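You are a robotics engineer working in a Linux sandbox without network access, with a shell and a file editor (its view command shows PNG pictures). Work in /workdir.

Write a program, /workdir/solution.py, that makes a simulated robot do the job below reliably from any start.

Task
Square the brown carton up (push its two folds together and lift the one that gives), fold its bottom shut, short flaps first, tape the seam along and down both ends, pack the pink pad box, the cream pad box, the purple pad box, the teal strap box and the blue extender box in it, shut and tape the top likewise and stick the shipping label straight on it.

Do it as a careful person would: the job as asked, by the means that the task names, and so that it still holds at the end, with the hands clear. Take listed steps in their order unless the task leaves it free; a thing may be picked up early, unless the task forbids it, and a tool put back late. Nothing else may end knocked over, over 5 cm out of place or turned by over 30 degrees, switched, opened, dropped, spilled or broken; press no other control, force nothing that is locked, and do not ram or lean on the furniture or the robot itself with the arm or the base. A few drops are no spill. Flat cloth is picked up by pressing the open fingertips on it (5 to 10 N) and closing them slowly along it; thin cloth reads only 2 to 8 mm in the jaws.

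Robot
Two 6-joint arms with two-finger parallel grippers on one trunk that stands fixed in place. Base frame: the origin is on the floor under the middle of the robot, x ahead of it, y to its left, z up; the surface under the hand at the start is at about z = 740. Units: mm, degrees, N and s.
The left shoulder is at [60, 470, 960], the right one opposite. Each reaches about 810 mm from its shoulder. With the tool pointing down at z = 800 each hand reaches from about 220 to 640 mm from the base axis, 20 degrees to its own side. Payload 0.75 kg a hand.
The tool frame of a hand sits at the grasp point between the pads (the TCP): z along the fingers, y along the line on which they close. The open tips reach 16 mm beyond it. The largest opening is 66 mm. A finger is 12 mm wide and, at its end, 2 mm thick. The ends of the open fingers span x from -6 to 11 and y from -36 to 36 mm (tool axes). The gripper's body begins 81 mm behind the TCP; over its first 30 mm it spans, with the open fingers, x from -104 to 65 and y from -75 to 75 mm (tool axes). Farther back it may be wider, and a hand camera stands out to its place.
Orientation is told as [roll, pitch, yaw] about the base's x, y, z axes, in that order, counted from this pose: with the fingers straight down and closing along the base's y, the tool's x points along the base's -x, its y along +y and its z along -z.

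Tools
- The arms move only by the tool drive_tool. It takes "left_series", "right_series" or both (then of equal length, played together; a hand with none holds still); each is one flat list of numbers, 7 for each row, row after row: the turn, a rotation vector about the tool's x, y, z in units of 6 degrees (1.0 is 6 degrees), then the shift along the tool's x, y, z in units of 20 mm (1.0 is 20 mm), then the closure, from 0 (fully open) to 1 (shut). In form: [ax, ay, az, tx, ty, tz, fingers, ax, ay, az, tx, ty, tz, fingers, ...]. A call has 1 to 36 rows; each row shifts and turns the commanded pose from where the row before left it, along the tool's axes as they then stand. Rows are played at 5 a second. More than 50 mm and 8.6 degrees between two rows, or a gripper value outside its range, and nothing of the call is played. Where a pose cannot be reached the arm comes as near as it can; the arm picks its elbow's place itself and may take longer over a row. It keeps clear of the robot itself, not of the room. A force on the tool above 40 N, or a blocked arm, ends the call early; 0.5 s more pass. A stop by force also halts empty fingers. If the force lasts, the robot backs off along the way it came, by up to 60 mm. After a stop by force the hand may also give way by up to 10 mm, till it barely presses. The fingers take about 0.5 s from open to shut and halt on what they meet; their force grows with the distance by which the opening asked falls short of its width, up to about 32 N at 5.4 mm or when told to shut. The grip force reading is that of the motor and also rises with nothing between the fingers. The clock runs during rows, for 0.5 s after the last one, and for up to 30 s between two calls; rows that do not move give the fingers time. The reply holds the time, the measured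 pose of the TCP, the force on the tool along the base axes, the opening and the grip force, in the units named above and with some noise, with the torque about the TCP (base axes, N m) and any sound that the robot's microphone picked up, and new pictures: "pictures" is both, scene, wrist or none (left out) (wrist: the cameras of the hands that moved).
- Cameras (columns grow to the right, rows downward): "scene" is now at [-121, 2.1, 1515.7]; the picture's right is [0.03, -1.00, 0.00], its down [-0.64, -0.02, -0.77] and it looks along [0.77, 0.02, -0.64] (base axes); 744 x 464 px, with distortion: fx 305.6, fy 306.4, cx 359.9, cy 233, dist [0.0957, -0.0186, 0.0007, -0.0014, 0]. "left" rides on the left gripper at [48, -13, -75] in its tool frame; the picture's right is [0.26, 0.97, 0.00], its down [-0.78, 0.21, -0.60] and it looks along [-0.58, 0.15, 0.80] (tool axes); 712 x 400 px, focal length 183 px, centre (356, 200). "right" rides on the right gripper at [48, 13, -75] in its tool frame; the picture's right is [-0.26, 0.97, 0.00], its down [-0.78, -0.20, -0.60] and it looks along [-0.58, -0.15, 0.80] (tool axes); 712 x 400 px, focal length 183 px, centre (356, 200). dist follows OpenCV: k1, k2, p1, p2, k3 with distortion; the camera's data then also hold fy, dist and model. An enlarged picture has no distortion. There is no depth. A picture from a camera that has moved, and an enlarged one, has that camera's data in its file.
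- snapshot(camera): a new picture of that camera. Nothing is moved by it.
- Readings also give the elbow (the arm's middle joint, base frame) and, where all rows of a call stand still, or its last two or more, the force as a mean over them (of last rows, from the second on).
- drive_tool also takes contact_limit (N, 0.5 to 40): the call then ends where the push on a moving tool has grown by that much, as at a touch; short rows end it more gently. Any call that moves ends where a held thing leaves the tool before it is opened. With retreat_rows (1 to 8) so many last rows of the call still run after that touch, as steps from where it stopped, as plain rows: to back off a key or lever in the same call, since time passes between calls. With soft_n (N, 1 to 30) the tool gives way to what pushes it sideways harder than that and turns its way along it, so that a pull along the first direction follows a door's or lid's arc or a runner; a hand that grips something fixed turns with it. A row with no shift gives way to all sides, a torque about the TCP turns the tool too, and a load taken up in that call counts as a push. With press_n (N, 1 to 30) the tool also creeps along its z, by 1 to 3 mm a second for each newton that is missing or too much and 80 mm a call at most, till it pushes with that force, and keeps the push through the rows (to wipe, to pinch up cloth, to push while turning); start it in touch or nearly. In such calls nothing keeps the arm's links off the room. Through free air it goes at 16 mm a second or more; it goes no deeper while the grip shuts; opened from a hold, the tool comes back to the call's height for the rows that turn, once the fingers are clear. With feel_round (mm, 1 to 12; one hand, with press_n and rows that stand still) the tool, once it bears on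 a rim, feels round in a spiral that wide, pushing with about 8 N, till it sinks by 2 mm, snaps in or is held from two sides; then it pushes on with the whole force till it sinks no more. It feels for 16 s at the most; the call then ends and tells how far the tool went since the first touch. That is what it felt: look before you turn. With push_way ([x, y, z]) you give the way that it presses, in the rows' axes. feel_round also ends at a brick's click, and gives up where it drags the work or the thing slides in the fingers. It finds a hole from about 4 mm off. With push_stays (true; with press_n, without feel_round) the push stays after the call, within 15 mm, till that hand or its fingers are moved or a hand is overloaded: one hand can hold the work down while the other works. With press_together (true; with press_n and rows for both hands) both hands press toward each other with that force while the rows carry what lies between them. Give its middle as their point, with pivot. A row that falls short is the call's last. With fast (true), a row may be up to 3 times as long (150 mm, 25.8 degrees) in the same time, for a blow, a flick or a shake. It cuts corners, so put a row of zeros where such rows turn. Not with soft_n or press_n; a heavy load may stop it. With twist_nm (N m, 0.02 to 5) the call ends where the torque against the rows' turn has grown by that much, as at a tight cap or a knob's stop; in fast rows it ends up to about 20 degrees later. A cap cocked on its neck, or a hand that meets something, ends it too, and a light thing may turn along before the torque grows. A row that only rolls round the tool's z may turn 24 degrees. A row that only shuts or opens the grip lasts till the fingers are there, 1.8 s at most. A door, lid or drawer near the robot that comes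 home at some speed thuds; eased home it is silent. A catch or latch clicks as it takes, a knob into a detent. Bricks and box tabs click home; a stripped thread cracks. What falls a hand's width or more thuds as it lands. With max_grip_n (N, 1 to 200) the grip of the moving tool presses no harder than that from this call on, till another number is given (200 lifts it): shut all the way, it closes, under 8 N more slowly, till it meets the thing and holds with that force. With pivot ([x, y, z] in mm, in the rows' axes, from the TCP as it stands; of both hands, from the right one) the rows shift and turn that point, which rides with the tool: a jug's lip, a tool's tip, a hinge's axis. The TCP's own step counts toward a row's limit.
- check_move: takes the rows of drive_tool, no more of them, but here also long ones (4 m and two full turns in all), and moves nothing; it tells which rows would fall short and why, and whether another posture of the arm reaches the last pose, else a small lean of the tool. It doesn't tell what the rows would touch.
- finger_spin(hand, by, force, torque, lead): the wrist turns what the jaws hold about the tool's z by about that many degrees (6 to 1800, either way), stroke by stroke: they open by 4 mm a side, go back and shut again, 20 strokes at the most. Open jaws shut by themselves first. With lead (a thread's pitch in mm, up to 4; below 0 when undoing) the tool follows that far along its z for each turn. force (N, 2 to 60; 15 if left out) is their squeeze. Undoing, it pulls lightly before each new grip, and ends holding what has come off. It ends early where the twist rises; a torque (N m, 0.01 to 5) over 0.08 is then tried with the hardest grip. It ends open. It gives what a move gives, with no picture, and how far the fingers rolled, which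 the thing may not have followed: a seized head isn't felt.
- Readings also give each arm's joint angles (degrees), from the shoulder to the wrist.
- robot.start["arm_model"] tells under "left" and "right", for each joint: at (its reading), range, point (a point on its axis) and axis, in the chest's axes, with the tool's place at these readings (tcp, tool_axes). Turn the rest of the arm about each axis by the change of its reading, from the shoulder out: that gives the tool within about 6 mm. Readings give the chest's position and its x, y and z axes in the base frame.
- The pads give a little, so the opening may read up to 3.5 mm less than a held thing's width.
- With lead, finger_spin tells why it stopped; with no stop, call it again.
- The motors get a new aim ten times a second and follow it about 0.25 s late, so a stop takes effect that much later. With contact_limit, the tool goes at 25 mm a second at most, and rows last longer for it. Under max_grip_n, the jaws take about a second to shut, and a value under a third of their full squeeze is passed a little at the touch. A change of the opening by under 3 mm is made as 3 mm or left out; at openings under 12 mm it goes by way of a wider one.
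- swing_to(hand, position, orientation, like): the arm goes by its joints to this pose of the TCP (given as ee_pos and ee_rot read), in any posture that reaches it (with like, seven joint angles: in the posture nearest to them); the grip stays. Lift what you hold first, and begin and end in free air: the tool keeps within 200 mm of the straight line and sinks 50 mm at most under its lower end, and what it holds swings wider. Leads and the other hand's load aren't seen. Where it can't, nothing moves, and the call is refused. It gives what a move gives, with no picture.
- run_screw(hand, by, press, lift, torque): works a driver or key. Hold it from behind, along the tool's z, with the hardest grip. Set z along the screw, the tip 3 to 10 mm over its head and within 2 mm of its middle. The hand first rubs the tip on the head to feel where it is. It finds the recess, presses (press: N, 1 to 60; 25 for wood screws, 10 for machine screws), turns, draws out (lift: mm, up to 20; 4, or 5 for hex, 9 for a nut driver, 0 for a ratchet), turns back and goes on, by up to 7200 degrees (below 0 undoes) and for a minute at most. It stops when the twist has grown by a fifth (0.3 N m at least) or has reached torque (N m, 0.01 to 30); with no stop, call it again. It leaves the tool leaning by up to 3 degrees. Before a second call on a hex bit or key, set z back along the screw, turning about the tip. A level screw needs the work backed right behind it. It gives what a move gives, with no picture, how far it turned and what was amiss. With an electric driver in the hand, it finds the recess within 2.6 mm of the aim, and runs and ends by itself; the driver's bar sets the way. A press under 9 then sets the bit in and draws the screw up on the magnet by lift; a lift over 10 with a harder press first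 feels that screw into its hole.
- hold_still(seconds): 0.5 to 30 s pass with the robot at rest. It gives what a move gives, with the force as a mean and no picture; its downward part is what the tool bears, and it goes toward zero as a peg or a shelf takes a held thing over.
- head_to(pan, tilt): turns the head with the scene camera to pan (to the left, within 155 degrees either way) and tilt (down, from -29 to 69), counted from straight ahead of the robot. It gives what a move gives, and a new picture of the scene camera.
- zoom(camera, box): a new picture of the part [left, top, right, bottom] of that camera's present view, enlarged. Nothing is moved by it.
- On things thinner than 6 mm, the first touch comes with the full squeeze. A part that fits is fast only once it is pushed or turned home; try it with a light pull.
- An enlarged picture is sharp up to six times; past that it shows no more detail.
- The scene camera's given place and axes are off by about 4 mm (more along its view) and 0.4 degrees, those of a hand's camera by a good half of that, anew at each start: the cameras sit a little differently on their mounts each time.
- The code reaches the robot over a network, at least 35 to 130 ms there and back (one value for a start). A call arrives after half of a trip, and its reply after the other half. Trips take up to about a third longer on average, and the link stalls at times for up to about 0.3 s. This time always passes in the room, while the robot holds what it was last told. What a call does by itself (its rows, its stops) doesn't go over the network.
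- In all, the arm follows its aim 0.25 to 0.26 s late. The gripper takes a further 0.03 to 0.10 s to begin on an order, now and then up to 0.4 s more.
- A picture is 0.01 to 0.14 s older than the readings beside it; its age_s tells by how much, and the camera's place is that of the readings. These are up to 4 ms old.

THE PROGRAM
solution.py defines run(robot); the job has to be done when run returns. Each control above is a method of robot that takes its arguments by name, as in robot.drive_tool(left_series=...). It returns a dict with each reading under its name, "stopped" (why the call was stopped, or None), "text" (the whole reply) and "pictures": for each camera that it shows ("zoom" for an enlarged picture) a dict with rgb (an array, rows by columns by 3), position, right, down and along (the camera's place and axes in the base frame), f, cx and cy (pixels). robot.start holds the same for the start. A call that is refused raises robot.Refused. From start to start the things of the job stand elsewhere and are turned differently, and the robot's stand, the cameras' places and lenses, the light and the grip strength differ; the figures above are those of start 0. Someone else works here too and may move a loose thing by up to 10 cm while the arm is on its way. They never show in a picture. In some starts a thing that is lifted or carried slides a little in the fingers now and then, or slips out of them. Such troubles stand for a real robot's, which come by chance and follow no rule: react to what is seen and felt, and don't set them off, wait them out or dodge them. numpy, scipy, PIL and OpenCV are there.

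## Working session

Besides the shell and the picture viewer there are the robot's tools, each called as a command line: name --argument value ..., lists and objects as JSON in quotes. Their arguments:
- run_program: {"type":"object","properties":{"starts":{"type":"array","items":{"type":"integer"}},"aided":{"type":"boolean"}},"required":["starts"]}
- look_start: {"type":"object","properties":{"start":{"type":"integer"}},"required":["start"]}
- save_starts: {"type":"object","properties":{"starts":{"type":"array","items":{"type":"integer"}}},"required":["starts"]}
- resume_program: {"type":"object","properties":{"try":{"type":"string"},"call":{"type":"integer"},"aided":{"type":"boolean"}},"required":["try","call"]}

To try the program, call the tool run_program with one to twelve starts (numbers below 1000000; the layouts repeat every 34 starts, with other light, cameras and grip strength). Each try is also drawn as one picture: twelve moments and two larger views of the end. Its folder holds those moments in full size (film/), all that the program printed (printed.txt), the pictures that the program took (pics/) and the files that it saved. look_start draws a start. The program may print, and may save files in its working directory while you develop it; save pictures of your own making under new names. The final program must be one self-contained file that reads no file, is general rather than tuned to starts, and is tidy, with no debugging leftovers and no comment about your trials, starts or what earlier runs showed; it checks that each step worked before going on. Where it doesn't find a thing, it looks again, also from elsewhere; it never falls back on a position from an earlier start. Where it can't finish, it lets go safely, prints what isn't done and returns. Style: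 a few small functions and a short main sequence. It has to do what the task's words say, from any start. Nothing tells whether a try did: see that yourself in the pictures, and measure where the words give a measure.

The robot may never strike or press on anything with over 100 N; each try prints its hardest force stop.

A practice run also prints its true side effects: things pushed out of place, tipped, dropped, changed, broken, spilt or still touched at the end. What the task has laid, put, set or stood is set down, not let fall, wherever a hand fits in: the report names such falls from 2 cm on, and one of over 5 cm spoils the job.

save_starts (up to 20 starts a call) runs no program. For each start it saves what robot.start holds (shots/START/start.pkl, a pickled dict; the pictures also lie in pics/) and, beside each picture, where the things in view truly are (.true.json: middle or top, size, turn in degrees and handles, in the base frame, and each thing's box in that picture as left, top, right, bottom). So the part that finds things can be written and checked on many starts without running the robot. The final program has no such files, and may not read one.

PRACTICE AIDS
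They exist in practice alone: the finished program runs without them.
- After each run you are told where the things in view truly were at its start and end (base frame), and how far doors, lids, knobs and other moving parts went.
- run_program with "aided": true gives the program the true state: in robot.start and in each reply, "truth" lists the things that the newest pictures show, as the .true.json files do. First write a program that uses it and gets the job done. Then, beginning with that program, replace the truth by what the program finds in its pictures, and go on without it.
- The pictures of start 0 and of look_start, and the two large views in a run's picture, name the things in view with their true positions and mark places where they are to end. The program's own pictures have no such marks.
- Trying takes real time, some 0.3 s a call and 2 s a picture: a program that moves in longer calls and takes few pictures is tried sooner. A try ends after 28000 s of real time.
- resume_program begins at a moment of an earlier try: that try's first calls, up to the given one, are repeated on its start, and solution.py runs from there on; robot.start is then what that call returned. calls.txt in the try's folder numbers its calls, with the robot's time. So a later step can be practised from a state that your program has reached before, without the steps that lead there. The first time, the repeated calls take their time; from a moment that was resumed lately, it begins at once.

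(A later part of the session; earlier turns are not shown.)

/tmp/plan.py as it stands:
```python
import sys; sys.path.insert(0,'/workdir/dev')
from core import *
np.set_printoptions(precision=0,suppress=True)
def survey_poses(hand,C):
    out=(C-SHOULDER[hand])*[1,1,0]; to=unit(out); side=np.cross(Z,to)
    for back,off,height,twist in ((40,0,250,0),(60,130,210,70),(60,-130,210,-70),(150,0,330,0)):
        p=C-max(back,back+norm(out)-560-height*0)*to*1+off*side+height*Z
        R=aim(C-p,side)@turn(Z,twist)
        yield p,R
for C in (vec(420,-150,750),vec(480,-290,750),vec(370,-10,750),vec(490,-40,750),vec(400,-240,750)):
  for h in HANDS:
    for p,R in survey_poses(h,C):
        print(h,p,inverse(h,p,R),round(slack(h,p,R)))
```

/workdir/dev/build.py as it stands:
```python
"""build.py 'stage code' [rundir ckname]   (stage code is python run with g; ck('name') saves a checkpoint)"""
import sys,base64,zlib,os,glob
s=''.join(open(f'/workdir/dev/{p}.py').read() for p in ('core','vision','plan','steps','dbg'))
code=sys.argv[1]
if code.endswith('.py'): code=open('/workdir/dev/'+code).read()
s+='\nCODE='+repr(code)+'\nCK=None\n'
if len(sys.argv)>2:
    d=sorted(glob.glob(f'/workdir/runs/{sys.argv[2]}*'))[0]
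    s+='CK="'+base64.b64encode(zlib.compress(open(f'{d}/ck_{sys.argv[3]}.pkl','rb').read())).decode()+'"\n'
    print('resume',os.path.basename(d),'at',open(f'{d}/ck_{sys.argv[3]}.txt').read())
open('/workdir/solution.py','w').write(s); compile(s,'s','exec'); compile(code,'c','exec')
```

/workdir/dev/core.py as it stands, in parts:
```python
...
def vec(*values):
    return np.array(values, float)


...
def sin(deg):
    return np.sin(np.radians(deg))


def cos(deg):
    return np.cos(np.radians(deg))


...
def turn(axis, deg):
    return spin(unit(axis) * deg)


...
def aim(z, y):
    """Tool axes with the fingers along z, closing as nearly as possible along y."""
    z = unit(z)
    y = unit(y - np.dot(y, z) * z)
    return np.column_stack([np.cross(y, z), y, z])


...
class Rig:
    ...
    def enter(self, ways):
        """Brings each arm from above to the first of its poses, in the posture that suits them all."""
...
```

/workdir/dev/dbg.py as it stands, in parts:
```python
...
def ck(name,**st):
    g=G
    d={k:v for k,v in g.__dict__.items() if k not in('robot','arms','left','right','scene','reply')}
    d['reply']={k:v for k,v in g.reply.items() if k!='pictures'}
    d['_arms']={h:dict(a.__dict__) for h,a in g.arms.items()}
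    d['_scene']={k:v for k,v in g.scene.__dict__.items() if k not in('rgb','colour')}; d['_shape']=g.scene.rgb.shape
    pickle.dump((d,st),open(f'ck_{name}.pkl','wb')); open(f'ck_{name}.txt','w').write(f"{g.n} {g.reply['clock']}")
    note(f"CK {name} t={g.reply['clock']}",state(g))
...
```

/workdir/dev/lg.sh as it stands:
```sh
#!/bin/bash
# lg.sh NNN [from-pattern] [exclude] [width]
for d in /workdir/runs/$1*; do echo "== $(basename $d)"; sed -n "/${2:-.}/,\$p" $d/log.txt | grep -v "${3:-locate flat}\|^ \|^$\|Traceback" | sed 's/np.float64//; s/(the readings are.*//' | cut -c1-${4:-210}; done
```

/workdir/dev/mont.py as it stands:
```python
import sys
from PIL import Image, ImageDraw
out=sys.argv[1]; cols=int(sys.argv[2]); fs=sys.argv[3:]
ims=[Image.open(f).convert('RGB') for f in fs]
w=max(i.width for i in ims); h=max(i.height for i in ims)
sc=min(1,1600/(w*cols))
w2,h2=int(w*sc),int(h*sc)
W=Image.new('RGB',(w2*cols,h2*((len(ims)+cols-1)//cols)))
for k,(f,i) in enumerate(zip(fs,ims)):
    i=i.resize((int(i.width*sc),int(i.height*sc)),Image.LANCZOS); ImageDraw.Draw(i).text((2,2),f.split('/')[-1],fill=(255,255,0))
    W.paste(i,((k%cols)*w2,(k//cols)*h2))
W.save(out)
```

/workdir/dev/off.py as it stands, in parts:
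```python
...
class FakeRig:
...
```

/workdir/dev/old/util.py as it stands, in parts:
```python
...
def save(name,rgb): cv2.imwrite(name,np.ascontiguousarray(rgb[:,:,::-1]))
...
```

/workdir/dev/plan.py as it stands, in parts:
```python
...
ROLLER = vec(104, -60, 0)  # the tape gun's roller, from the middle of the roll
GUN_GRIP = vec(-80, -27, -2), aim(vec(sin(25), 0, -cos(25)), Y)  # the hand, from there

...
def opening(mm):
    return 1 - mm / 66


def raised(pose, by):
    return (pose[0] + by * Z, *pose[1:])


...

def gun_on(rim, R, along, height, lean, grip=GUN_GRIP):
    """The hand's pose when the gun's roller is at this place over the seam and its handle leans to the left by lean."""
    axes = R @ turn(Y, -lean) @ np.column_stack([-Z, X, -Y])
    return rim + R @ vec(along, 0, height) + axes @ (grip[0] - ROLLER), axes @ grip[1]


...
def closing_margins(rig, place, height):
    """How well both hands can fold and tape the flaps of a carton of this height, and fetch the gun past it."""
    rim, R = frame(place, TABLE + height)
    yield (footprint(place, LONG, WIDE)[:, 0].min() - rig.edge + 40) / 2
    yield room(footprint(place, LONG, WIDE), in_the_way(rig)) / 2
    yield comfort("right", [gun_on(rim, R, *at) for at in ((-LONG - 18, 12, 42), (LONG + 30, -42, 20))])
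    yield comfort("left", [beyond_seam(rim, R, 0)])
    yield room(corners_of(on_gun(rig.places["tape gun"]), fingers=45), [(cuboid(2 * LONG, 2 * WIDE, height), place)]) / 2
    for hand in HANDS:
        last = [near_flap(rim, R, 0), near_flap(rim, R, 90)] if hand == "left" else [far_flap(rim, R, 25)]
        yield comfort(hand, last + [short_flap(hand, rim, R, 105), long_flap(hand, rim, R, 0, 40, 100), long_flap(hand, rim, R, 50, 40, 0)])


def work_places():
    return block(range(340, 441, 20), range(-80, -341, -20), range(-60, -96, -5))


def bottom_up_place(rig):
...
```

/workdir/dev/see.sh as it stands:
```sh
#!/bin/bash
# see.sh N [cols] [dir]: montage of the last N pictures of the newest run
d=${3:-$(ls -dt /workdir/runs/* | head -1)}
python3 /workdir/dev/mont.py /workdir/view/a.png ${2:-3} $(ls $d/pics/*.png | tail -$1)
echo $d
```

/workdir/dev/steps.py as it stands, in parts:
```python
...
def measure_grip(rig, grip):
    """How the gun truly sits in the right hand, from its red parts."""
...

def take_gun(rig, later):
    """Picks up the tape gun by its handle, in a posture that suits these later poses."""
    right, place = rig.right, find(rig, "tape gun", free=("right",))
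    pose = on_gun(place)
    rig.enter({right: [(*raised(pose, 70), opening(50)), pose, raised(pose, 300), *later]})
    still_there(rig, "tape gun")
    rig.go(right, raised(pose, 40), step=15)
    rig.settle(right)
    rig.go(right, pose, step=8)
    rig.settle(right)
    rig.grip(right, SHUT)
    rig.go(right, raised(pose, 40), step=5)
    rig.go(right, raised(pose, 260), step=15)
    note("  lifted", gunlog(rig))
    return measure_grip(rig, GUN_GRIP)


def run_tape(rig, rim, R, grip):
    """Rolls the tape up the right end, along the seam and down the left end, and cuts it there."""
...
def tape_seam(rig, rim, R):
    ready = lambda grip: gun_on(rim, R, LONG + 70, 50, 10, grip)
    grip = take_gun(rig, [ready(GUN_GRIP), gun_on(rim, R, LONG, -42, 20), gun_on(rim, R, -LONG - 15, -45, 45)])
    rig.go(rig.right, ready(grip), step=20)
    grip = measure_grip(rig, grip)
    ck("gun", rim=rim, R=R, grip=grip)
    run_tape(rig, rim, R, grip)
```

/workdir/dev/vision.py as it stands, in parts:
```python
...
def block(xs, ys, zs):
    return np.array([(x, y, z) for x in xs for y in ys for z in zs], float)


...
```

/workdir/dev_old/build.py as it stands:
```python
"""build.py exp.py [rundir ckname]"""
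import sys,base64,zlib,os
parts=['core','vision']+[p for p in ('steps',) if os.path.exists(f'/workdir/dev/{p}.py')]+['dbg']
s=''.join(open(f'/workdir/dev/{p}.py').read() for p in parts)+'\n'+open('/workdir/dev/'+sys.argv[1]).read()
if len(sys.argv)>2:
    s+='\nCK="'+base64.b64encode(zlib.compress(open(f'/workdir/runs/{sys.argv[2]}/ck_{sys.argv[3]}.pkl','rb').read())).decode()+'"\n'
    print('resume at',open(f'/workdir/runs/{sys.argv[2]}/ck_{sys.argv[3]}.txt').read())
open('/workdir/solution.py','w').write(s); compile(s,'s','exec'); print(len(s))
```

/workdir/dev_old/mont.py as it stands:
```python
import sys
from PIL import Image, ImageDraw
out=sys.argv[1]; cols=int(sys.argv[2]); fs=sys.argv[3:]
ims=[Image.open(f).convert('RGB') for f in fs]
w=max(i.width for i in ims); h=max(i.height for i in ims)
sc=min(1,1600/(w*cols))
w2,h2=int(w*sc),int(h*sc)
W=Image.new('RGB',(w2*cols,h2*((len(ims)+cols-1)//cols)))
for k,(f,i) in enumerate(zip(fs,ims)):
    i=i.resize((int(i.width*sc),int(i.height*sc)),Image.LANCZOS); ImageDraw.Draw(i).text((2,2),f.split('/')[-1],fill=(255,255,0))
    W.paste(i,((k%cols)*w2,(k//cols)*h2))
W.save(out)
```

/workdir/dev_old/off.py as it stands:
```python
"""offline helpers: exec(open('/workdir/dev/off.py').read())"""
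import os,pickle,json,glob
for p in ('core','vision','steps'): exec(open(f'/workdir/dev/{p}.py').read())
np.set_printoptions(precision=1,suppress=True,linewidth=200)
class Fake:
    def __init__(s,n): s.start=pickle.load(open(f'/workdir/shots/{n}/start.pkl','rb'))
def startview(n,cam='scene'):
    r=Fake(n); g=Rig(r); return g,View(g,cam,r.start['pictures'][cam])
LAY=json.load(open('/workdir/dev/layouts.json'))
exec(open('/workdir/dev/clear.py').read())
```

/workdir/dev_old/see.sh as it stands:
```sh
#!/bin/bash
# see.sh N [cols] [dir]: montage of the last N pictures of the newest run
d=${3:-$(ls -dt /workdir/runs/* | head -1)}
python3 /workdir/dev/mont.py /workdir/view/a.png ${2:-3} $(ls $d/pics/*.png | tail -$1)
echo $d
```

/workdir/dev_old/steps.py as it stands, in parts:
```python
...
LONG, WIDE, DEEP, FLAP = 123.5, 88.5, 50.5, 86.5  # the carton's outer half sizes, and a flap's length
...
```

```bash
cd /workdir && python3 - <<'E'
p='dev/plan.py'; s=open(p).read()
s=s.replace("GUN_GRIP = vec(-80, -27, -2), aim(vec(sin(25), 0, -cos(25)), Y)  # the hand, from there","GUN_GRIP = vec(-76, -27, -2), aim(vec(sin(34), 0, -cos(34)), Y)  # the hand, from there\nGUN_HUNG = GUN_GRIP[0], turn(Y, -6) @ GUN_GRIP[1]  # the same, once the gun has sagged in the jaws")
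s=s.replace("[gun_on(rim, R, *at) for at in ((-LONG - 18, 12, 42), (LONG + 30, -42, 20))]","[gun_on(rim, R, *at, GUN_HUNG) for at in ((-LONG - 18, 0, 45), (LONG + 30, -42, 20))]")
s=s.replace("def gun_on(rim, R, along, height, lean, grip=GUN_GRIP)","def gun_on(rim, R, along, height, lean, grip)")
s=s.replace("block(range(340, 441, 20), range(-80, -341, -20), range(-60, -96, -5))","block(range(300, 441, 20), range(-80, -341, -20), range(-55, -91, -5))")
open(p,'w').write(s)
p='dev/steps.py'; s=open(p).read()
s=s.replace('''def take_gun(rig, later):
    """Picks up the tape gun by its handle, in a posture that suits these later poses."""''','''def take_gun(rig):
    """Picks up the tape gun by its handle. Returns how it sits in the hand."""''')
s=s.replace("(*raised(pose, 70), opening(50)), pose, raised(pose, 300), *later]","(*raised(pose, 70), opening(46)), pose, raised(pose, 260)]")
i=s.index("    ready = lambda grip:")
s=s[:i]+'''    grip = take_gun(rig)
    stroke = (LONG + 45, 40, 20), (LONG + 30, -42, 20), (30, 12, 10), (-LONG, 12, 45), (-LONG - 15, -45, 45)
    rig.enter({rig.right: [gun_on(rim, R, *at, grip) for at in stroke]})
    grip = measure_grip(rig, grip)
    ck("gun", rim=rim, R=R, grip=grip)
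    run_tape(rig, rim, R, grip)
'''
open(p,'w').write(s)
E
cat > /tmp/a.py <<'E'
exec(open('/workdir/dev/off.py').read())
import time
print(GUN_HUNG[1][:,2], sin(40))
note=lambda *a: None
for n in range(34):
    g=FakeRig(n); t=time.time(); p=bottom_up_place(g)
    print(n,g.edge,g.places['tape gun'],p,np.round(list(closing_margins(g,p,187.5))),f'{time.time()-t:.1f}')
E
python3 /tmp/a.py
```

```text
[ 0.6  0.  -0.8] 0.6427876096865393
0 230.0 [ 510.3 -439.7  -11. ] [ 360. -180.  -70.] [22. 46. 14. 26. 23. 17. 14.] 0.8
1 225.0 [ 467.4 -357.8    3. ] [ 360. -160.  -65.] [21. 22. 18. 33.  9. 23. 10.] 0.6
2 220.0 [ 411.7 -593.4    3.8] [ 340. -180.  -70.] [ 17.  37.  15.  29. 113.  20.  16.] 0.6
3 285.0 [ 546.6 -491.2    8.4] [ 400. -180.  -70.] [15. 52. 10. 19. 71. 13.  9.] 0.6
4 230.0 [ 466.4 -443.9   23.6] [ 360. -180.  -70.] [22. 53. 14. 26. 59. 17. 14.] 0.7
5 235.0 [ 505.2 -476.2   25.8] [ 360. -180.  -70.] [20. 57. 14. 26. 83. 17. 14.] 0.8
6 235.0 [ 474.4 -442.8    9.1] [ 360. -180.  -70.] [20. 53. 14. 26. 46. 17. 14.] 0.7
7 230.0 [ 482.7 -543.1   -2.5] [ 360. -180.  -70.] [22. 29. 14. 26. 81. 17. 14.] 0.8
8 270.0 [ 543.8 -362.7   17.6] [ 380. -180.  -70.] [12. 25. 12. 23. 25. 15. 11.] 0.6
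9 290.0 [ 554.2 -418.3   12.8] [ 400. -180.  -70.] [12. 48. 10. 19. 43. 13.  9.] 0.6
10 290.0 [ 529.5 -540.4    9.9] [ 400. -180.  -70.] [12. 39. 10. 19. 97. 13.  9.] 0.5
11 280.0 [ 518.  -422.6   32.3] [ 400. -180.  -70.] [17. 41. 10. 19. 59. 13.  9.] 0.5
12 235.0 [ 489.4 -485.1    2.8] [ 360. -180.  -70.] [20. 57. 14. 26. 59. 17. 14.] 0.7
13 230.0 [ 479.7 -452.9   -6.5] [ 360. -180.  -70.] [22. 58. 14. 26. 30. 17. 14.] 0.7
14 230.0 [ 468.1 -378.2   27.3] [ 360. -180.  -70.] [22. 22. 14. 26. 32. 17. 14.] 0.6
15 235.0 [ 490.5 -579.7    7.1] [ 360. -180.  -70.] [ 20.  27.  14.  26. 112.  17.  14.] 0.7
16 220.0 [ 453.5 -378.5    2. ] [ 340. -160.  -65.] [14. 33. 18. 36. 14. 25. 13.] 0.5
17 230.0 [ 459.5 -400.     7.8] [ 360. -180.  -70.] [22. 30. 14. 26. 24. 17. 14.] 0.6
18 235.0 [ 462.2 -477.1   10.8] [ 360. -180.  -70.] [20. 64. 14. 26. 64. 17. 14.] 0.7
19 280.0 [ 538.2 -421.6   14. ] [ 400. -180.  -70.] [17. 48. 10. 19. 44. 13.  9.] 0.5
20 230.0 [ 503.5 -490.     0.4] [ 360. -180.  -70.] [22. 71. 14. 26. 59. 17. 14.] 0.7
21 230.0 [ 476.1 -531.9   19. ] [ 340. -220.  -75.] [16. 32. 25. 17. 86. 13. 16.] 0.6
22 230.0 [ 487.8 -419.1    5.2] [ 360. -180.  -70.] [22. 44. 14. 26. 30. 17. 14.] 0.6
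23 285.0 [ 522.6 -418.1    3.2] [ 400. -180.  -70.] [15. 42. 10. 19. 27. 13.  9.] 0.5
24 230.0 [ 452.9 -370.     5.7] [ 360. -160.  -65.] [19. 24. 18. 33. 13. 23. 10.] 0.6
25 230.0 [ 447.1 -374.7   10.9] [ 360. -180.  -70.] [22. 16. 14. 26. 13. 17. 14.] 0.5
26 235.0 [ 521.9 -512.9    7.4] [ 360. -180.  -70.] [20. 55. 14. 26. 82. 17. 14.] 0.7
27 280.0 [ 558.  -573.1   -2.1] [ 400. -180.  -70.] [17. 32. 10. 19. 98. 13.  9.] 0.6
28 225.0 [ 471.  -337.1   10. ] [ 340. -140.  -60.] [ 8. 28. 22. 39. 13. 24.  9.] 0.5
29 230.0 [ 489.  -472.     0.1] [ 360. -180.  -70.] [22. 68. 14. 26. 49. 17. 14.] 0.7
30 225.0 [ 483.7 -462.4    6.3] [ 340. -180.  -70.] [15. 67. 15. 29. 54. 20. 16.] 0.7
31 235.0 [ 491.7 -365.5   -2.2] [ 360. -140.  -60.] [13. 40. 22. 39. 10. 26.  6.] 0.6
32 240.0 [ 480.3 -538.4    8.5] [ 360. -180.  -70.] [17. 40. 14. 26. 93. 17. 14.] 0.7
33 285.0 [ 527.2 -486.6   10.2] [ 400. -180.  -70.] [15. 29. 10. 19. 70. 13.  9.] 0.5
```

```bash
cd /workdir && sed -i 's/((-LONG - 18, 0, 45), (LONG + 30, -42, 20))/((-LONG - 30, 0, 45), (LONG + 30, -42, 20))/' dev/plan.py && python3 - <<'E'
p='dev/steps.py'; s=open(p).read()
import re
s=re.sub(r'    rig.show\("(back|open|up|out) " \+ state\(rig\), arm\)\n','',s)
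open(p,'w').write(s)
E
python3 /tmp/a.py | awk 'NR%4==2'
python3 dev/build.py "calibrate(g); survey(g); ck('cal'); square_up(g); ck('sq'); turn_bottom_up(g); ck('up'); rim,R=fold_flaps(g,'bottom'); ck('held',rim=rim,R=R); tape_seam(g,rim,R)"
```

```text
0 230.0 [ 510.3 -439.7  -11. ] [ 340. -200.  -70.] [12. 38. 22. 26. 17. 20. 14.] 0.6
4 230.0 [ 466.4 -443.9   23.6] [ 340. -220.  -75.] [16. 35. 20. 17. 46. 13. 16.] 0.7
8 270.0 [ 543.8 -362.7   17.6] [ 380. -200.  -70.] [12. 15. 20. 20. 15. 15. 10.] 0.5
12 235.0 [ 489.4 -485.1    2.8] [ 340. -220.  -75.] [14. 57. 20. 17. 45. 13. 16.] 0.7
16 220.0 [ 453.5 -378.5    2. ] [ 340. -140.  -60.] [11. 26. 14. 39. 24. 24.  9.] 0.5
20 230.0 [ 503.5 -490.     0.4] [ 340. -220.  -75.] [16. 61. 20. 17. 46. 13. 16.] 0.7
24 230.0 [ 452.9 -370.     5.7] [ 340. -160.  -65.] [ 9. 29.  8. 36. 15. 25. 13.] 0.5
28 225.0 [ 471.  -337.1   10. ] [ 340. -140.  -60.] [ 8. 28. 14. 39. 13. 24.  9.] 0.5
32 240.0 [ 480.3 -538.4    8.5] [ 360. -200.  -70.] [17. 50. 21. 23. 83. 17. 12.] 0.7
```

run_program --starts '[5,32,33]' --aided true

```text
start 5: the program ran to its end; ended at 326 s after 202 calls; force stops 0; side effects: order carton back bottom is still touched; order gun is still touched; picture: runs/056_start5/film.png
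truly, at the start (base frame, mm): brown carton middle [427.0, -69.0, 742.0], turned -77.0 degrees; pink pad box middle [396.0, 121.0, 767.0], turned -177.0 degrees; brown carton inside top [383.0, -79.0, 828.0], turned -77.0 degrees; cream pad box middle [541.0, 123.0, 767.0], turned 178.0 degrees; purple pad box middle [350.0, 206.0, 767.0], turned -179.0 degrees; teal strap box middle [473.0, 208.0, 764.0], turned -176.0 degrees; blue extender box middle [584.0, 210.0, 764.0], turned 177.0 degrees; shipping label middle [717.0, -289.0, 815.0], turned -70.0 degrees; goods board middle [465.0, 165.0, 744.0], turned 91.0 degrees; brown carton back bottom flap middle [372.0, -256.0, 752.0], turned to 0.0 degrees (shut 90.0, open 0.0); brown carton back wall middle [464.0, -235.0, 752.0], turned to 178.0 degrees (shut 90.0, open 0.0); brown carton front bottom flap middle [335.0, -90.0, 742.0], turned to 0.0 degrees (shut 90.0, open 0.0); brown carton left bottom flap middle [331.0, -55.0, 749.0], turned to 0.0 degrees (shut 90.0, open 0.0); brown carton left wall middle [419.0, -35.0, 749.0], turned to 2.0 degrees (shut 90.0, open 0.0); brown carton back top flap middle [555.0, -215.0, 752.0], turned to 0.0 degrees (shut 90.0, open 0.0); brown carton front top flap middle [518.0, -49.0, 742.0], turned to 0.0 degrees (shut 90.0, open 0.0)
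truly, at the end (base frame, mm): brown carton middle [248.0, -239.0, 876.0], turned -78.0 degrees; pink pad box middle [399.0, 123.0, 767.0], turned -177.0 degrees; cream pad box middle [541.0, 124.0, 767.0], turned 178.0 degrees; purple pad box middle [350.0, 207.0, 767.0], turned -179.0 degrees; teal strap box middle [473.0, 209.0, 764.0], turned -176.0 degrees; blue extender box middle [585.0, 210.0, 764.0], turned 177.0 degrees; shipping label middle [717.0, -289.0, 815.0], turned -70.0 degrees; brown carton left bottom flap middle [317.0, -143.0, 923.0], turned to 90.0 degrees (shut 90.0, open 0.0); red tape gun middle [282.0, -30.0, 1131.0], turned -79.0 degrees; brown carton back bottom flap middle [376.0, -211.0, 927.0], turned to 90.3 degrees (shut 90.0, open 0.0); brown carton left wall middle [308.0, -101.0, 876.0], turned to 90.3 degrees (shut 90.0, open 0.0); brown carton back wall middle [418.0, -202.0, 876.0], turned to 89.7 degrees (shut 90.0, open 0.0); brown carton front bottom flap middle [291.0, -230.0, 927.0], turned to 90.1 degrees (shut 90.0, open 0.0); brown carton left top flap middle [308.0, -101.0, 786.0], turned to -0.0 degrees (shut 90.0, open 0.0); brown carton right bottom flap middle [349.0, -298.0, 923.0], turned to 90.0 degrees (shut 90.0, open 0.0); brown carton right wall middle [358.0, -340.0, 876.0], turned to 90.3 degrees (shut 90.0, open 0.0)
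truly, parts that move: brown carton back bottom flap turns from 90 (shut) to 0 (open) degrees: 0 at the start, -1.3 to 90.3 on the way, 90.3 at the end; brown carton back wall turns from 90 (shut) to 0 (open) degrees: 178 at the start, 45 to 178 on the way, 89.7 at the end; brown carton front bottom flap turns from 90 (shut) to 0 (open) degrees: 0 at the start, -0.2 to 90.3 on the way, 90.1 at the end; brown carton left bottom flap turns from 90 (shut) to 0 (open) degrees: 0 at the start, 0 to 93.3 on the way, 90 at the end; brown carton left wall turns from 90 (shut) to 0 (open) degrees: 2 at the start, 2 to 135 on the way, 90.3 at the end; brown carton back top flap turns from 90 (shut) to 0 (open) degrees: 0 at the start, -0.1 to 2.6 on the way, -0.1 at the end; brown carton front top flap turns from 90 (shut) to 0 (open) degrees: 0 at the start, 0 to 2.6 on the way, 2.5 at the end; brown carton left top flap turns from 90 (shut) to 0 (open) degrees: 0 at the start, 0 to 0 on the way, -0 at the end

start 32: the program ran to its end; ended at 108 s after 82 calls; force stops 0; side effects: none; picture: runs/056_start32/film.png
truly, at the start (base frame, mm): brown carton middle [432.0, -159.0, 742.0], turned -114.0 degrees; pink pad box middle [515.0, 173.0, 767.0], turned 2.0 degrees; brown carton inside top [392.0, -140.0, 828.0], turned -114.0 degrees; cream pad box middle [370.0, 173.0, 767.0], turned -3.0 degrees; purple pad box middle [560.0, 87.0, 767.0], turned 0.0 degrees; teal strap box middle [437.0, 87.0, 764.0], turned 3.0 degrees; blue extender box middle [325.0, 87.0, 764.0], turned -4.0 degrees; shipping label middle [698.0, -383.0, 815.0], turned -75.0 degrees; brown carton back wall middle [362.0, -313.0, 752.0], turned to 178.0 degrees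 (shut 90.0, open 0.0); brown carton back bottom flap middle [277.0, -275.0, 752.0], turned to 0.0 degrees (shut 90.0, open 0.0); brown carton left wall middle [447.0, -127.0, 749.0], turned to 2.0 degrees (shut 90.0, open 0.0); brown carton back top flap middle [448.0, -352.0, 752.0], turned to 0.0 degrees (shut 90.0, open 0.0); brown carton front bottom flap middle [347.0, -120.0, 742.0], turned to 0.0 degrees (shut 90.0, open 0.0); brown carton left bottom flap middle [365.0, -90.0, 749.0], turned to 0.0 degrees (shut 90.0, open 0.0); brown carton front top flap middle [518.0, -197.0, 742.0], turned to 0.0 degrees (shut 90.0, open 0.0); brown carton left top flap middle [529.0, -164.0, 749.0], turned to 0.0 degrees (shut 90.0, open 0.0)
truly, at the end (base frame, mm): brown carton middle [389.0, -179.0, 742.0], turned -115.0 degrees; pink pad box middle [516.0, 174.0, 767.0], turned 2.0 degrees; brown carton inside top [348.0, -160.0, 828.0], turned -115.0 degrees; cream pad box middle [371.0, 174.0, 767.0], turned -3.0 degrees; purple pad box middle [560.0, 88.0, 767.0], turned 0.0 degrees; teal strap box middle [437.0, 88.0, 764.0], turned 3.0 degrees; blue extender box middle [325.0, 88.0, 764.0], turned -4.0 degrees; shipping label middle [698.0, -383.0, 815.0], turned -75.0 degrees; brown carton right bottom flap middle [221.0, -327.0, 745.0], turned to 0.1 degrees (shut 90.0, open 0.0); brown carton back bottom flap middle [232.0, -293.0, 751.0], turned to 0.3 degrees (shut 90.0, open 0.0); brown carton back wall middle [317.0, -333.0, 752.0], turned to 178.0 degrees (shut 90.0, open 0.0); brown carton back top flap middle [402.0, -372.0, 752.0], turned to 0.0 degrees (shut 90.0, open 0.0); red tape gun middle [442.0, -552.0, 769.0], turned 8.0 degrees
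truly, parts that move: brown carton back wall turns from 90 (shut) to 0 (open) degrees: 178 at the start, 178 to 178 on the way, 178 at the end; brown carton back bottom flap turns from 90 (shut) to 0 (open) degrees: 0 at the start, 0 to 0.3 on the way, 0.3 at the end; brown carton left wall turns from 90 (shut) to 0 (open) degrees: 2 at the start, 2 to 2 on the way, 2 at the end; brown carton back top flap turns from 90 (shut) to 0 (open) degrees: 0 at the start, 0 to 0 on the way, 0 at the end; brown carton front bottom flap turns from 90 (shut) to 0 (open) degrees: 0 at the start, 0 to 0.9 on the way, 0.9 at the end; brown carton left bottom flap turns from 90 (shut) to 0 (open) degrees: 0 at the start, -1 to 0 on the way, -1 at the end; brown carton front top flap turns from 90 (shut) to 0 (open) degrees: 0 at the start, 0 to 0.4 on the way, 0.4 at the end; brown carton left top flap turns from 90 (shut) to 0 (open) degrees: 0 at the start, -0.1 to 0 on the way, -0.1 at the end
EXC Failed('the carton does not stay square')

start 33: the program ran to its end; ended at 210 s after 135 calls; force stops 1, the hardest at 47 N; side effects: order carton is still touched; order carton back bottom is still touched; order carton front bottom is still touched; picture: runs/056_start33/film.png
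truly, at the start (base frame, mm): brown carton middle [470.0, -115.0, 742.0], turned -90.0 degrees; pink pad box middle [466.0, 75.0, 767.0], turned -166.0 degrees; brown carton inside top [425.0, -115.0, 828.0], turned -90.0 degrees; cream pad box middle [608.0, 105.0, 767.0], turned -171.0 degrees; purple pad box middle [405.0, 150.0, 767.0], turned -168.0 degrees; teal strap box middle [525.0, 175.0, 764.0], turned -165.0 degrees; blue extender box middle [634.0, 198.0, 764.0], turned -172.0 degrees; shipping label middle [704.0, -325.0, 815.0], turned -90.0 degrees; goods board middle [526.0, 131.0, 744.0], turned 102.0 degrees; brown carton front bottom flap middle [376.0, -115.0, 742.0], turned to 0.0 degrees (shut 90.0, open 0.0); brown carton left bottom flap middle [380.0, -80.0, 749.0], turned to 0.0 degrees (shut 90.0, open 0.0); brown carton back bottom flap middle [376.0, -285.0, 752.0], turned to 0.0 degrees (shut 90.0, open 0.0); brown carton left wall middle [470.0, -80.0, 749.0], turned to 2.0 degrees (shut 90.0, open 0.0); brown carton back wall middle [470.0, -285.0, 752.0], turned to 178.0 degrees (shut 90.0, open 0.0); brown carton left top flap middle [560.0, -80.0, 749.0], turned to 0.0 degrees (shut 90.0, open 0.0); brown carton front top flap middle [564.0, -115.0, 742.0], turned to 0.0 degrees (shut 90.0, open 0.0)
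truly, at the end (base frame, mm): brown carton middle [323.0, -225.0, 877.0], turned -72.0 degrees; pink pad box middle [466.0, 49.0, 774.0], turned 168.0 degrees; brown carton inside top [406.0, -199.0, 922.0], turned -72.0 degrees; cream pad box middle [608.0, 105.0, 767.0], turned -171.0 degrees; purple pad box middle [405.0, 150.0, 767.0], turned -168.0 degrees; teal strap box middle [525.0, 175.0, 764.0], turned -165.0 degrees; blue extender box middle [634.0, 198.0, 764.0], turned -172.0 degrees; shipping label middle [704.0, -325.0, 815.0], turned -90.0 degrees; brown carton back bottom flap middle [447.0, -184.0, 933.0], turned to 82.2 degrees (shut 90.0, open 0.0); brown carton left bottom flap middle [382.0, -123.0, 924.0], turned to 89.4 degrees (shut 90.0, open 0.0); brown carton right bottom flap middle [428.0, -273.0, 924.0], turned to 89.2 degrees (shut 90.0, open 0.0); brown carton front bottom flap middle [346.0, -218.0, 964.0], turned to 33.9 degrees (shut 90.0, open 0.0); brown carton back wall middle [488.0, -171.0, 877.0], turned to 89.3 degrees (shut 90.0, open 0.0); brown carton left wall middle [368.0, -82.0, 877.0], turned to 90.7 degrees (shut 90.0, open 0.0); brown carton right wall middle [442.0, -314.0, 877.0], turned to 90.7 degrees (shut 90.0, open 0.0); brown carton left top flap middle [368.0, -82.0, 787.0], turned to -0.0 degrees (shut 90.0, open 0.0)
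truly, parts that move: brown carton front bottom flap turns from 90 (shut) to 0 (open) degrees: 0 at the start, 0 to 49.6 on the way, 33.9 at the end; brown carton left bottom flap turns from 90 (shut) to 0 (open) degrees: 0 at the start, 0 to 100 on the way, 89.4 at the end; brown carton back bottom flap turns from 90 (shut) to 0 (open) degrees: 0 at the start, 0 to 90.3 on the way, 82.2 at the end; brown carton left wall turns from 90 (shut) to 0 (open) degrees: 2 at the start, 2 to 135 on the way, 90.7 at the end; brown carton back wall turns from 90 (shut) to 0 (open) degrees: 178 at the start, 45 to 178 on the way, 89.3 at the end; brown carton left top flap turns from 90 (shut) to 0 (open) degrees: 0 at the start, 0 to 0 on the way, -0 at the end; brown carton front top flap turns from 90 (shut) to 0 (open) degrees: 0 at the start, 0 to 2 on the way, 1.8 at the end; brown carton right bottom flap turns from 90 (shut) to 0 (open) degrees: -0 at the start, -0 to 100.6 on the way, 89.2 at the end
EXC Failed('a move was cut short: stopped in row 4 (right hand): the force on the tool passed its limit at 47 N (the readings are from after the stop); the commanded pose is now the measured one')
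```

```bash
cd /workdir && dev/lg.sh 056_start5 "CK up" "xxxx" 230; dev/lg.sh 056_start32 "CK cal" "xxxx" 230;  dev/lg.sh 056_start33 "CK cal" "xxxx" 230; dev/see.sh 4 2 runs/056_start5
```

```text
== 056_start5
[113] CK up t=164.8 C [258.0, -239.0, 876.0] -73.0 tilt 90 back.wall=93 right.wall=87
[114]   locate carton with its bottom open scene [ 347.  -222.1  -73.1] score 0.86 match 0.69
[120]   locate carton with its bottom open scene [ 347.2 -222.   -73. ] score 0.82 match 0.70
[122]   short C [259.0, -241.0, 876.0] -73.0 tilt 90 back.wall=92 left.b=87 left.wall=88 right.b=102 right.wall=88
[129]   rolled C [263.0, -236.0, 876.0] -73.0 tilt 90 back.b=50 back.wall=92 front.b=49 left.b=90 left.wall=88 right.b=92 right.wall=88
[134]   behind C [250.0, -241.0, 877.0] -75.0 tilt 90 back.b=20 back.wall=91 front.b=50 left.b=89 left.wall=89 right.b=86
[135]   far C [249.0, -241.0, 876.0] -77.0 tilt 90 back.b=90 back.wall=90 front.b=50 left.b=90 left.wall=90 right.b=90 right.wall=90
[140]   locate carton with its bottom ajar scene [ 335.5 -222.1  -77.8] score 0.78 match 0.61
[143]   round C [249.0, -239.0, 876.0] -78.0 tilt 90 back.b=90 back.wall=90 front.b=25 left.b=90 left.wall=90 right.b=90
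[149] held C [244.0, -240.0, 876.0] -78.0 tilt 90 back.b=90 back.wall=90 front.b=90 left.b=90 left.wall=90 right.b=90 L p[ 318.  -146.4  940.2] e[ 5.2 -3.4 32.7] er[-2.8 -2.3 -0. ] F[ 1.  1. 15.] w65.9 R p[ 220.8 -399.  1100.6] e[
[150]   locate carton with its bottom shut scene [ 329.6 -221.9  -77.7] score 0.71 match 0.65
[150] CK held t=240.4 C [244.0, -240.0, 876.0] -78.0 tilt 90 back.b=90 back.wall=90 front.b=90 left.b=90 left.wall=90 right.b=90
[151]   locate tape gun scene [ 505.8 -476.    26.6] score 0.86 match 0.93
[154]   locate tape gun scene [ 505.7 -476.1   26.6] score 0.85 match 0.94
[164]   lifted pivot -6.5 O-err [ 1.4  5.9 -9.5] w 21.8 
[165]   grip [-1.6 -1.   0.9  1.  -7.  -0.3] 0.90
[170]   grip [-0.6  2.3  4.2  0.1  3.2  1. ] 0.69
[170] CK gun t=265.9 C [244.0, -240.0, 876.0] -78.0 tilt 90 back.b=90 back.wall=90 front.b=90 left.b=90 left.wall=90 right.b=90
[174]   beside pivot -0.4 O-err [-2.9 -5.   4.2] w 21.8  true [156.3  -2.9 -41.6] mine [161.8   0.7 -42.6] F [-1.  5. -8.] C [244.0, -240.0, 876.0] -78.0
[175]   wall pivot 0.2 O-err [-3.6 -0.   4.8] w 21.8  true [137.5  -4.9 -35.7] mine [130.8   0.2 -38.3] F [15. -7. -8.] C [244.0, -238.0, 877.0] -78.0
[176]   ! drive_tool ['heard: rip']
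[176]   wall top pivot 0.0 O-err [-3.8 -1.   4.3] w 21.8  true [130.2  -5.   -4.8] mine [124.4  -0.8  -7.1] F [  4.   2. -14.] C [244.0, -237.0, 878.0] -78.0
[177]   ! drive_tool ['heard: rip']
[177]   on top pivot 2.6 O-err [-1.7 -5.2  8. ] w 21.8  true [94.1 -0.4 13.2] mine [98.  12.4 13.5] F [-6.  5. 19.] C [245.0, -239.0, 876.0] -78.0
[178]   ! drive_tool ['heard: rip, rip']
[178]   middle pivot 3.3 O-err [-1.2 -4.   8.6] w 21.8  true [30.  -4.2 13.8] mine [32.3 10.4 14.3] F [ 8. -5.  2.] C [245.0, -239.0, 876.0] -78.0
[183] beyond C [245.0, -239.0, 876.0] -78.0 tilt 90 back.b=90 back.wall=90 front.b=90 left.b=90 left.wall=90 right.b=90 L p[ 383.9 -122.3  941.8] e[ 2.7 -3.7 34.8] er[-3.  -0.1  0.9] F[ 3. -2. 18.] w24.1 R p[ 339.5 -269.3 1125.9] 
[185]   ! drive_tool ['heard: rip, rip, rip, rip']
[186]   ! drive_tool ['heard: rip, rip']
[186]   end pivot 3.6 O-err [-6.5  2.1  9.5] w 22.6  true [-97.5 -12.4  13. ] mine [-106.3    4.1    4. ] F [19. -6. -5.] C [245.0, -239.0, 876.0] -78.0
[187] CK end t=302.5 C [245.0, -239.0, 876.0] -78.0 tilt 90 back.b=90 back.wall=90 front.b=90 left.b=90 left.wall=90 right.b=90
[188]   corner pivot 2.8 O-err [-2.8 -4.   9.1] w 21.8  true [-143.8  -13.   -13. ] mine [-140.8    1.2  -12.6] F [-31.   9.  -1.] C [245.0, -239.0, 876.0] -78.0
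[189]   ! drive_tool ['heard: snap, rip']
[189]   left wall -8 pivot 2.1 O-err [-0.8 -7.4  8.1] w 22.2  true [-137.4  -10.2  -20.9] mine [-127.7    1.7  -15.4] F [-30.   7.  -1.] C [245.0, -239.0, 876.0] -78.0
[190]   left wall -16 pivot 1.9 O-err [-0.7 -8.1  8.2] w 22.2  true [-137.6  -10.2  -27.4] mine [-126.6    1.3  -21.2] F [-21.   4.  -1.] C [245.0, -239.0, 876.0] -78.0
[191]   ! drive_tool ['heard: snap']
[191]   left wall -24 pivot 2.6 O-err [-1.4 -7.9  9. ] w 22.2  true [-137.2   -8.9  -29.9] mine [-126.3    4.7  -24.2] F [-20.   3.   8.] C [247.0, -239.0, 876.0] -78.0
[192]   left wall -32 pivot 3.8 O-err [-2.3 -7.7 10.7] w 22.2  true [-138.2   -9.5  -30.5] mine [-127.4    7.9  -25.3] F [-26.   5.  13.] C [247.0, -239.0, 876.0] -78.0
[193]   left wall -40 pivot 1.8 O-err [-1.8 -7.2  7.6] w 22.2  true [-138.1   -8.4  -45.2] mine [-128.2    2.5  -40.6] F [-7. -0.  3.] C [248.0, -239.0, 876.0] -78.0
[194]   left wall -48 pivot 1.8 O-err [-1.6 -7.   7.8] w 22.2  true [-138.3   -8.7  -53.7] mine [-127.8    2.3  -48.9] F [-8. -0.  3.] C [248.0, -239.0, 876.0] -78.0
[195] CK wall t=312.9 C [248.0, -239.0, 876.0] -78.0 tilt 90 back.b=90 back.wall=90 front.b=90 left.b=90 left.wall=90 right.b=90
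[196]   lean 40 pivot 1.0 O-err [-0.4 -7.8  6.2] w 22.2  true [-139.7   -7.6  -58.6] mine [-128.6    0.4  -53.3] F [-27.   6.  -3.] C [248.0, -239.0, 876.0] -78.0
[197]   lean 35 pivot 1.3 O-err [-0.2 -8.3  6.6] w 22.2  true [-142.9   -8.2  -53. ] mine [-130.3    0.7  -48.3] F [-26.   5.  -0.] C [248.0, -239.0, 876.0] -78.0
[198]   lean 30 pivot 2.1 O-err [ 0.4 -8.2  7.8] w 22.2  true [-145.3   -9.8  -49.9] mine [-133.4    1.7  -45.8] F [-26.   5.   3.] C [248.0, -239.0, 876.0] -78.0
[199]   lean 25 pivot 1.7 O-err [ 0.3 -8.6  7.2] w 22.2  true [-148.8   -8.1  -45.6] mine [-135.1    2.2  -42.7] F [-24.   5.   3.] C [248.0, -239.0, 876.0] -78.0
[200]   lean 20 pivot 1.9 O-err [  1.8 -11.    7.5] w 22.6  true [-154.6   -8.8  -42.4] mine [-136.     2.1  -39.5] F [-23.   5.   5.] C [248.0, -239.0, 876.0] -78.0
[201]   off pivot 1.4 O-err [ 0.6 -7.9  7.1] w 22.2  true [-177.    -7.7   54.8] mine [-166.3    1.8   59.3] F [ 24.  -8. -16.] C [248.0, -239.0, 876.0] -78.0
== 056_start32
[45] CK cal t=35.5 C(old) [432.0, -159.0, 742.0] -114.0 tilt 0 back.wall=178
[48]   opened [ 407.1 -237.8 -114.4   -0.9] score 0.89 match 0.92 | C [432.0, -159.0, 742.0] -114.0 tilt 0 back.wall=178
[49]   locate flat carton scene [ 400.  -233.5 -114.3] score 0.91 match 0.85
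[49]   best ((8.296225812945378), array([ 367.7, -207.9, -114.3]))
[52]   locate flat carton scene [ 400.  -233.5 -114.3] score 0.84 match 0.77
[57]   locate flat carton scene [ 372.4 -205.8 -115.1] score 0.89 match 0.74
[63]   locate flat carton scene [ 372.4 -205.8 -115. ] score 0.84 match 0.68
[68] squeezed 12 -6.0 C [414.0, -120.0, 742.0] -116.0 tilt 0 back.wall=178 left.wall=2 L p[462.6   3.2 756.9] e[7.7 3.2 6.1] er[-0.5 -0.3  0.9] F[-10.  13.  10.] w0.0 R p[ 279.1 -380.9  760.1] e[-2.4 -4.3 -0.8] er[-0.5  0.5 -0.4] 
[69]   lifted C [414.0, -120.0, 742.0] -116.0 tilt 0 back.wall=178 left.wall=2 380.5290951220936
[70]   upright C [389.0, -179.0, 742.0] -115.0 tilt 0 back.wall=178 left.wall=2
[73]   over C [389.0, -179.0, 742.0] -115.0 tilt 0 back.wall=178 left.wall=2
[81]   opened [ 364.1 -259.2 -114.8   -1.7] score 0.86 match 0.71 | C [389.0, -179.0, 742.0] -115.0 tilt 0 back.wall=178
<run_path>.Failed: the carton does not stay square
[81] at exc L p[ 220.4  400.  1100.3] e[ 0.4 -0.   0.3] er[ 0.  -0.1  0. ] F[ 7. -4.  5.] w0.0 R p[ 220.4 -399.4 1099.9] e[ 0.4  0.6 -0.1] er[-0.2  0.3  0. ] F[8. 5. 8.] w0.0
[81] C [389.0, -179.0, 742.0] -115.0 tilt 0 back.wall=178
== 056_start33
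[45] CK cal t=35.6 C(old) [470.0, -115.0, 742.0] -90.0 tilt 0 back.wall=178
[48]   opened [ 481.  -202.6  -89.7    0.5] score 0.92 match 0.94 | C [470.0, -115.0, 742.0] -90.0 tilt 0 back.wall=178
[49]   locate flat carton scene [ 477.1 -200.5  -90. ] score 0.95 match 0.96
[49]   best ((5.898095938741903), array([ 477.2, -210.5,  -90. ]))
[52]   locate flat carton scene [ 477.1 -200.5  -90. ] score 0.90 match 0.87
[58]   locate flat carton scene [ 479.4 -210.7  -89.8] score 0.95 match 0.97
[67]   locate flat carton scene [ 479.1 -210.6  -89.7] score 0.90 match 0.98
[77] squeezed 32 -5.9 C [478.0, -113.0, 742.0] -90.0 tilt 0 back.wall=178 left.wall=2 L p[478.1  13.5 761.9] e[11.6  2.6 11.1] er[-0.6 -0.7  0.8] F[-8. 15. 15.] w0.0 R p[ 478.7 -408.8  766.2] e[  8.7 -24.9   6.1] er[-1.  -1.1 -1.7
[78]   lifted C [479.0, -114.0, 743.0] -91.0 tilt 1 back.wall=132 left.wall=48 382.0922986318239
[79]   upright C [478.0, -208.0, 747.0] -88.0 tilt 2 back.wall=84 left.wall=96
[82]   over C [485.0, -230.0, 742.0] -86.0 tilt 0 back.wall=45 left.wall=135
[90]   opened [ 484.9 -277.1  -85.3   92.7] score 0.85 match 0.92 | C [477.0, -280.0, 742.0] -85.0 tilt 0 back.wall=87 left.wall=93 right.wall=93
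[90] CK sq t=117.0 C [477.0, -280.0, 742.0] -85.0 tilt 0 back.wall=87 left.wall=93 right.wall=93
[90]   best ((7.62241363606222), array([ 400., -200.,  -70.]))
[91]   locate lying carton scene [ 485.1 -280.5  -85.2] score 0.89 match 0.70
[100]   locate lying carton scene [ 485.2 -280.5  -85.2] score 0.88 match 0.70
[104]   down C [322.0, -229.0, 876.0] -71.0 tilt 90 back.wall=91 left.wall=89 right.wall=89
[113]   locate carton with its bottom open scene [ 409.8 -198.1  -70.6] score 0.78 match 0.91
[113] CK up t=160.1 C [320.0, -226.0, 876.0] -70.0 tilt 90 left.wall=90 right.wall=90
[114]   locate carton with its bottom open scene [ 409.8 -198.   -70.6] score 0.79 match 0.91
[120]   locate carton with its bottom open scene [ 409.8 -198.   -70.7] score 0.76 match 0.91
[122]   short C [320.0, -227.0, 876.0] -70.0 tilt 90 back.wall=91 left.b=94 left.wall=89 right.b=101 right.wall=89
[127]   rolled C [327.0, -224.0, 876.0] -72.0 tilt 90 back.b=49 back.wall=90 front.b=48 left.b=92 left.wall=90 right.b=91 right.wall=90
[132]   behind C [319.0, -227.0, 876.0] -73.0 tilt 90 back.b=24 back.wall=88 front.b=49 left.b=91 left.wall=92 right.b=89
[133]   far C [315.0, -228.0, 876.0] -74.0 tilt 90 back.b=90 back.wall=88 front.b=50 left.b=91 left.wall=92 right.b=90 right.wall=92
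[134]   ! drive_tool ['stopped in row 4 (right hand): the force on the tool passed its limit at 47 N 
[134] EXC and, rim, R, 24, 40, 0))
<run_path>.Failed: a move was cut short: stopped in row 4 (right hand): the force on the tool passed its limit at 47 N 
[134] at exc L p[ 307.7 -133.4  945.9] e[0. 0. 0.] er[0. 0. 0.] F[-6.  6. -2.] w3.1 R p[ 445.2 -199.2  957.3] e[ 6.5 -0.5 27.6] er[ 1.8  0.8 -4.3] F[-3. -1.  3.] w0.0
[134] C [323.0, -225.0, 877.0] -73.0 tilt 90 back.b=82 back.wall=89 front.b=34 left.b=89 left.wall=91 right.b=89 right.wall=91
runs/056_start5
```

View /workdir/view/a.png

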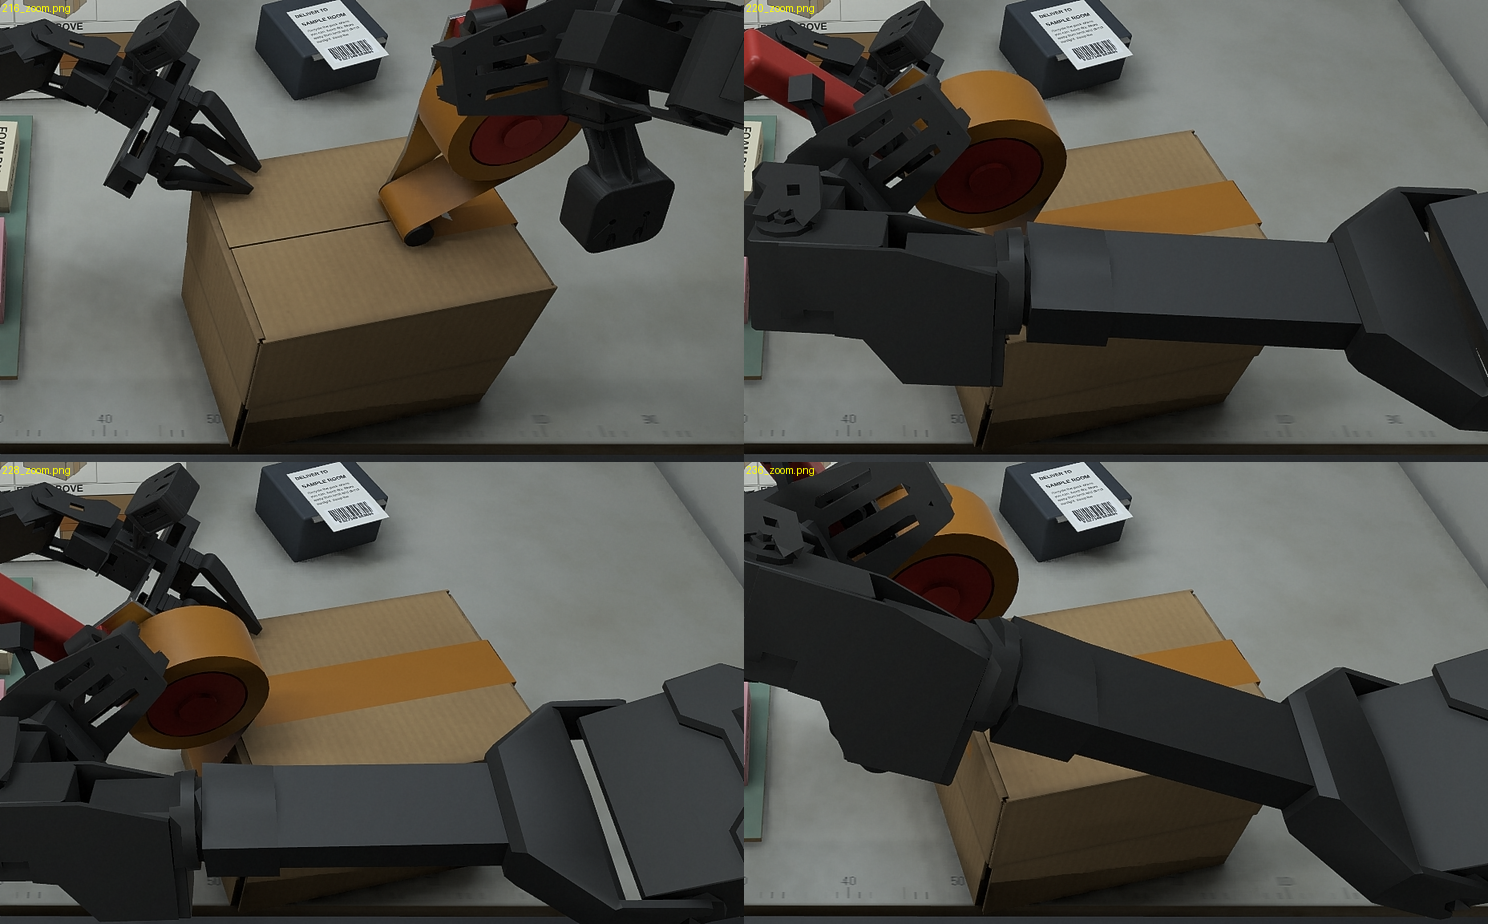

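```bash
cd /workdir && python3 -c "
from PIL import Image
im=Image.open('runs/056_start5/film.png'); print(im.size)
w,h=im.size; im.crop((0,int(h*0.55),w,h)).save('view/a.png')"; ls runs/056_start5/film
```

```text
(1280, 1000)
00_0s.png
01_18s.png
02_40s.png
03_60s.png
04_79s.png
05_102s.png
06_124s.png
07_158s.png
08_189s.png
09_227s.png
10_284s.png
11_326s.png
```

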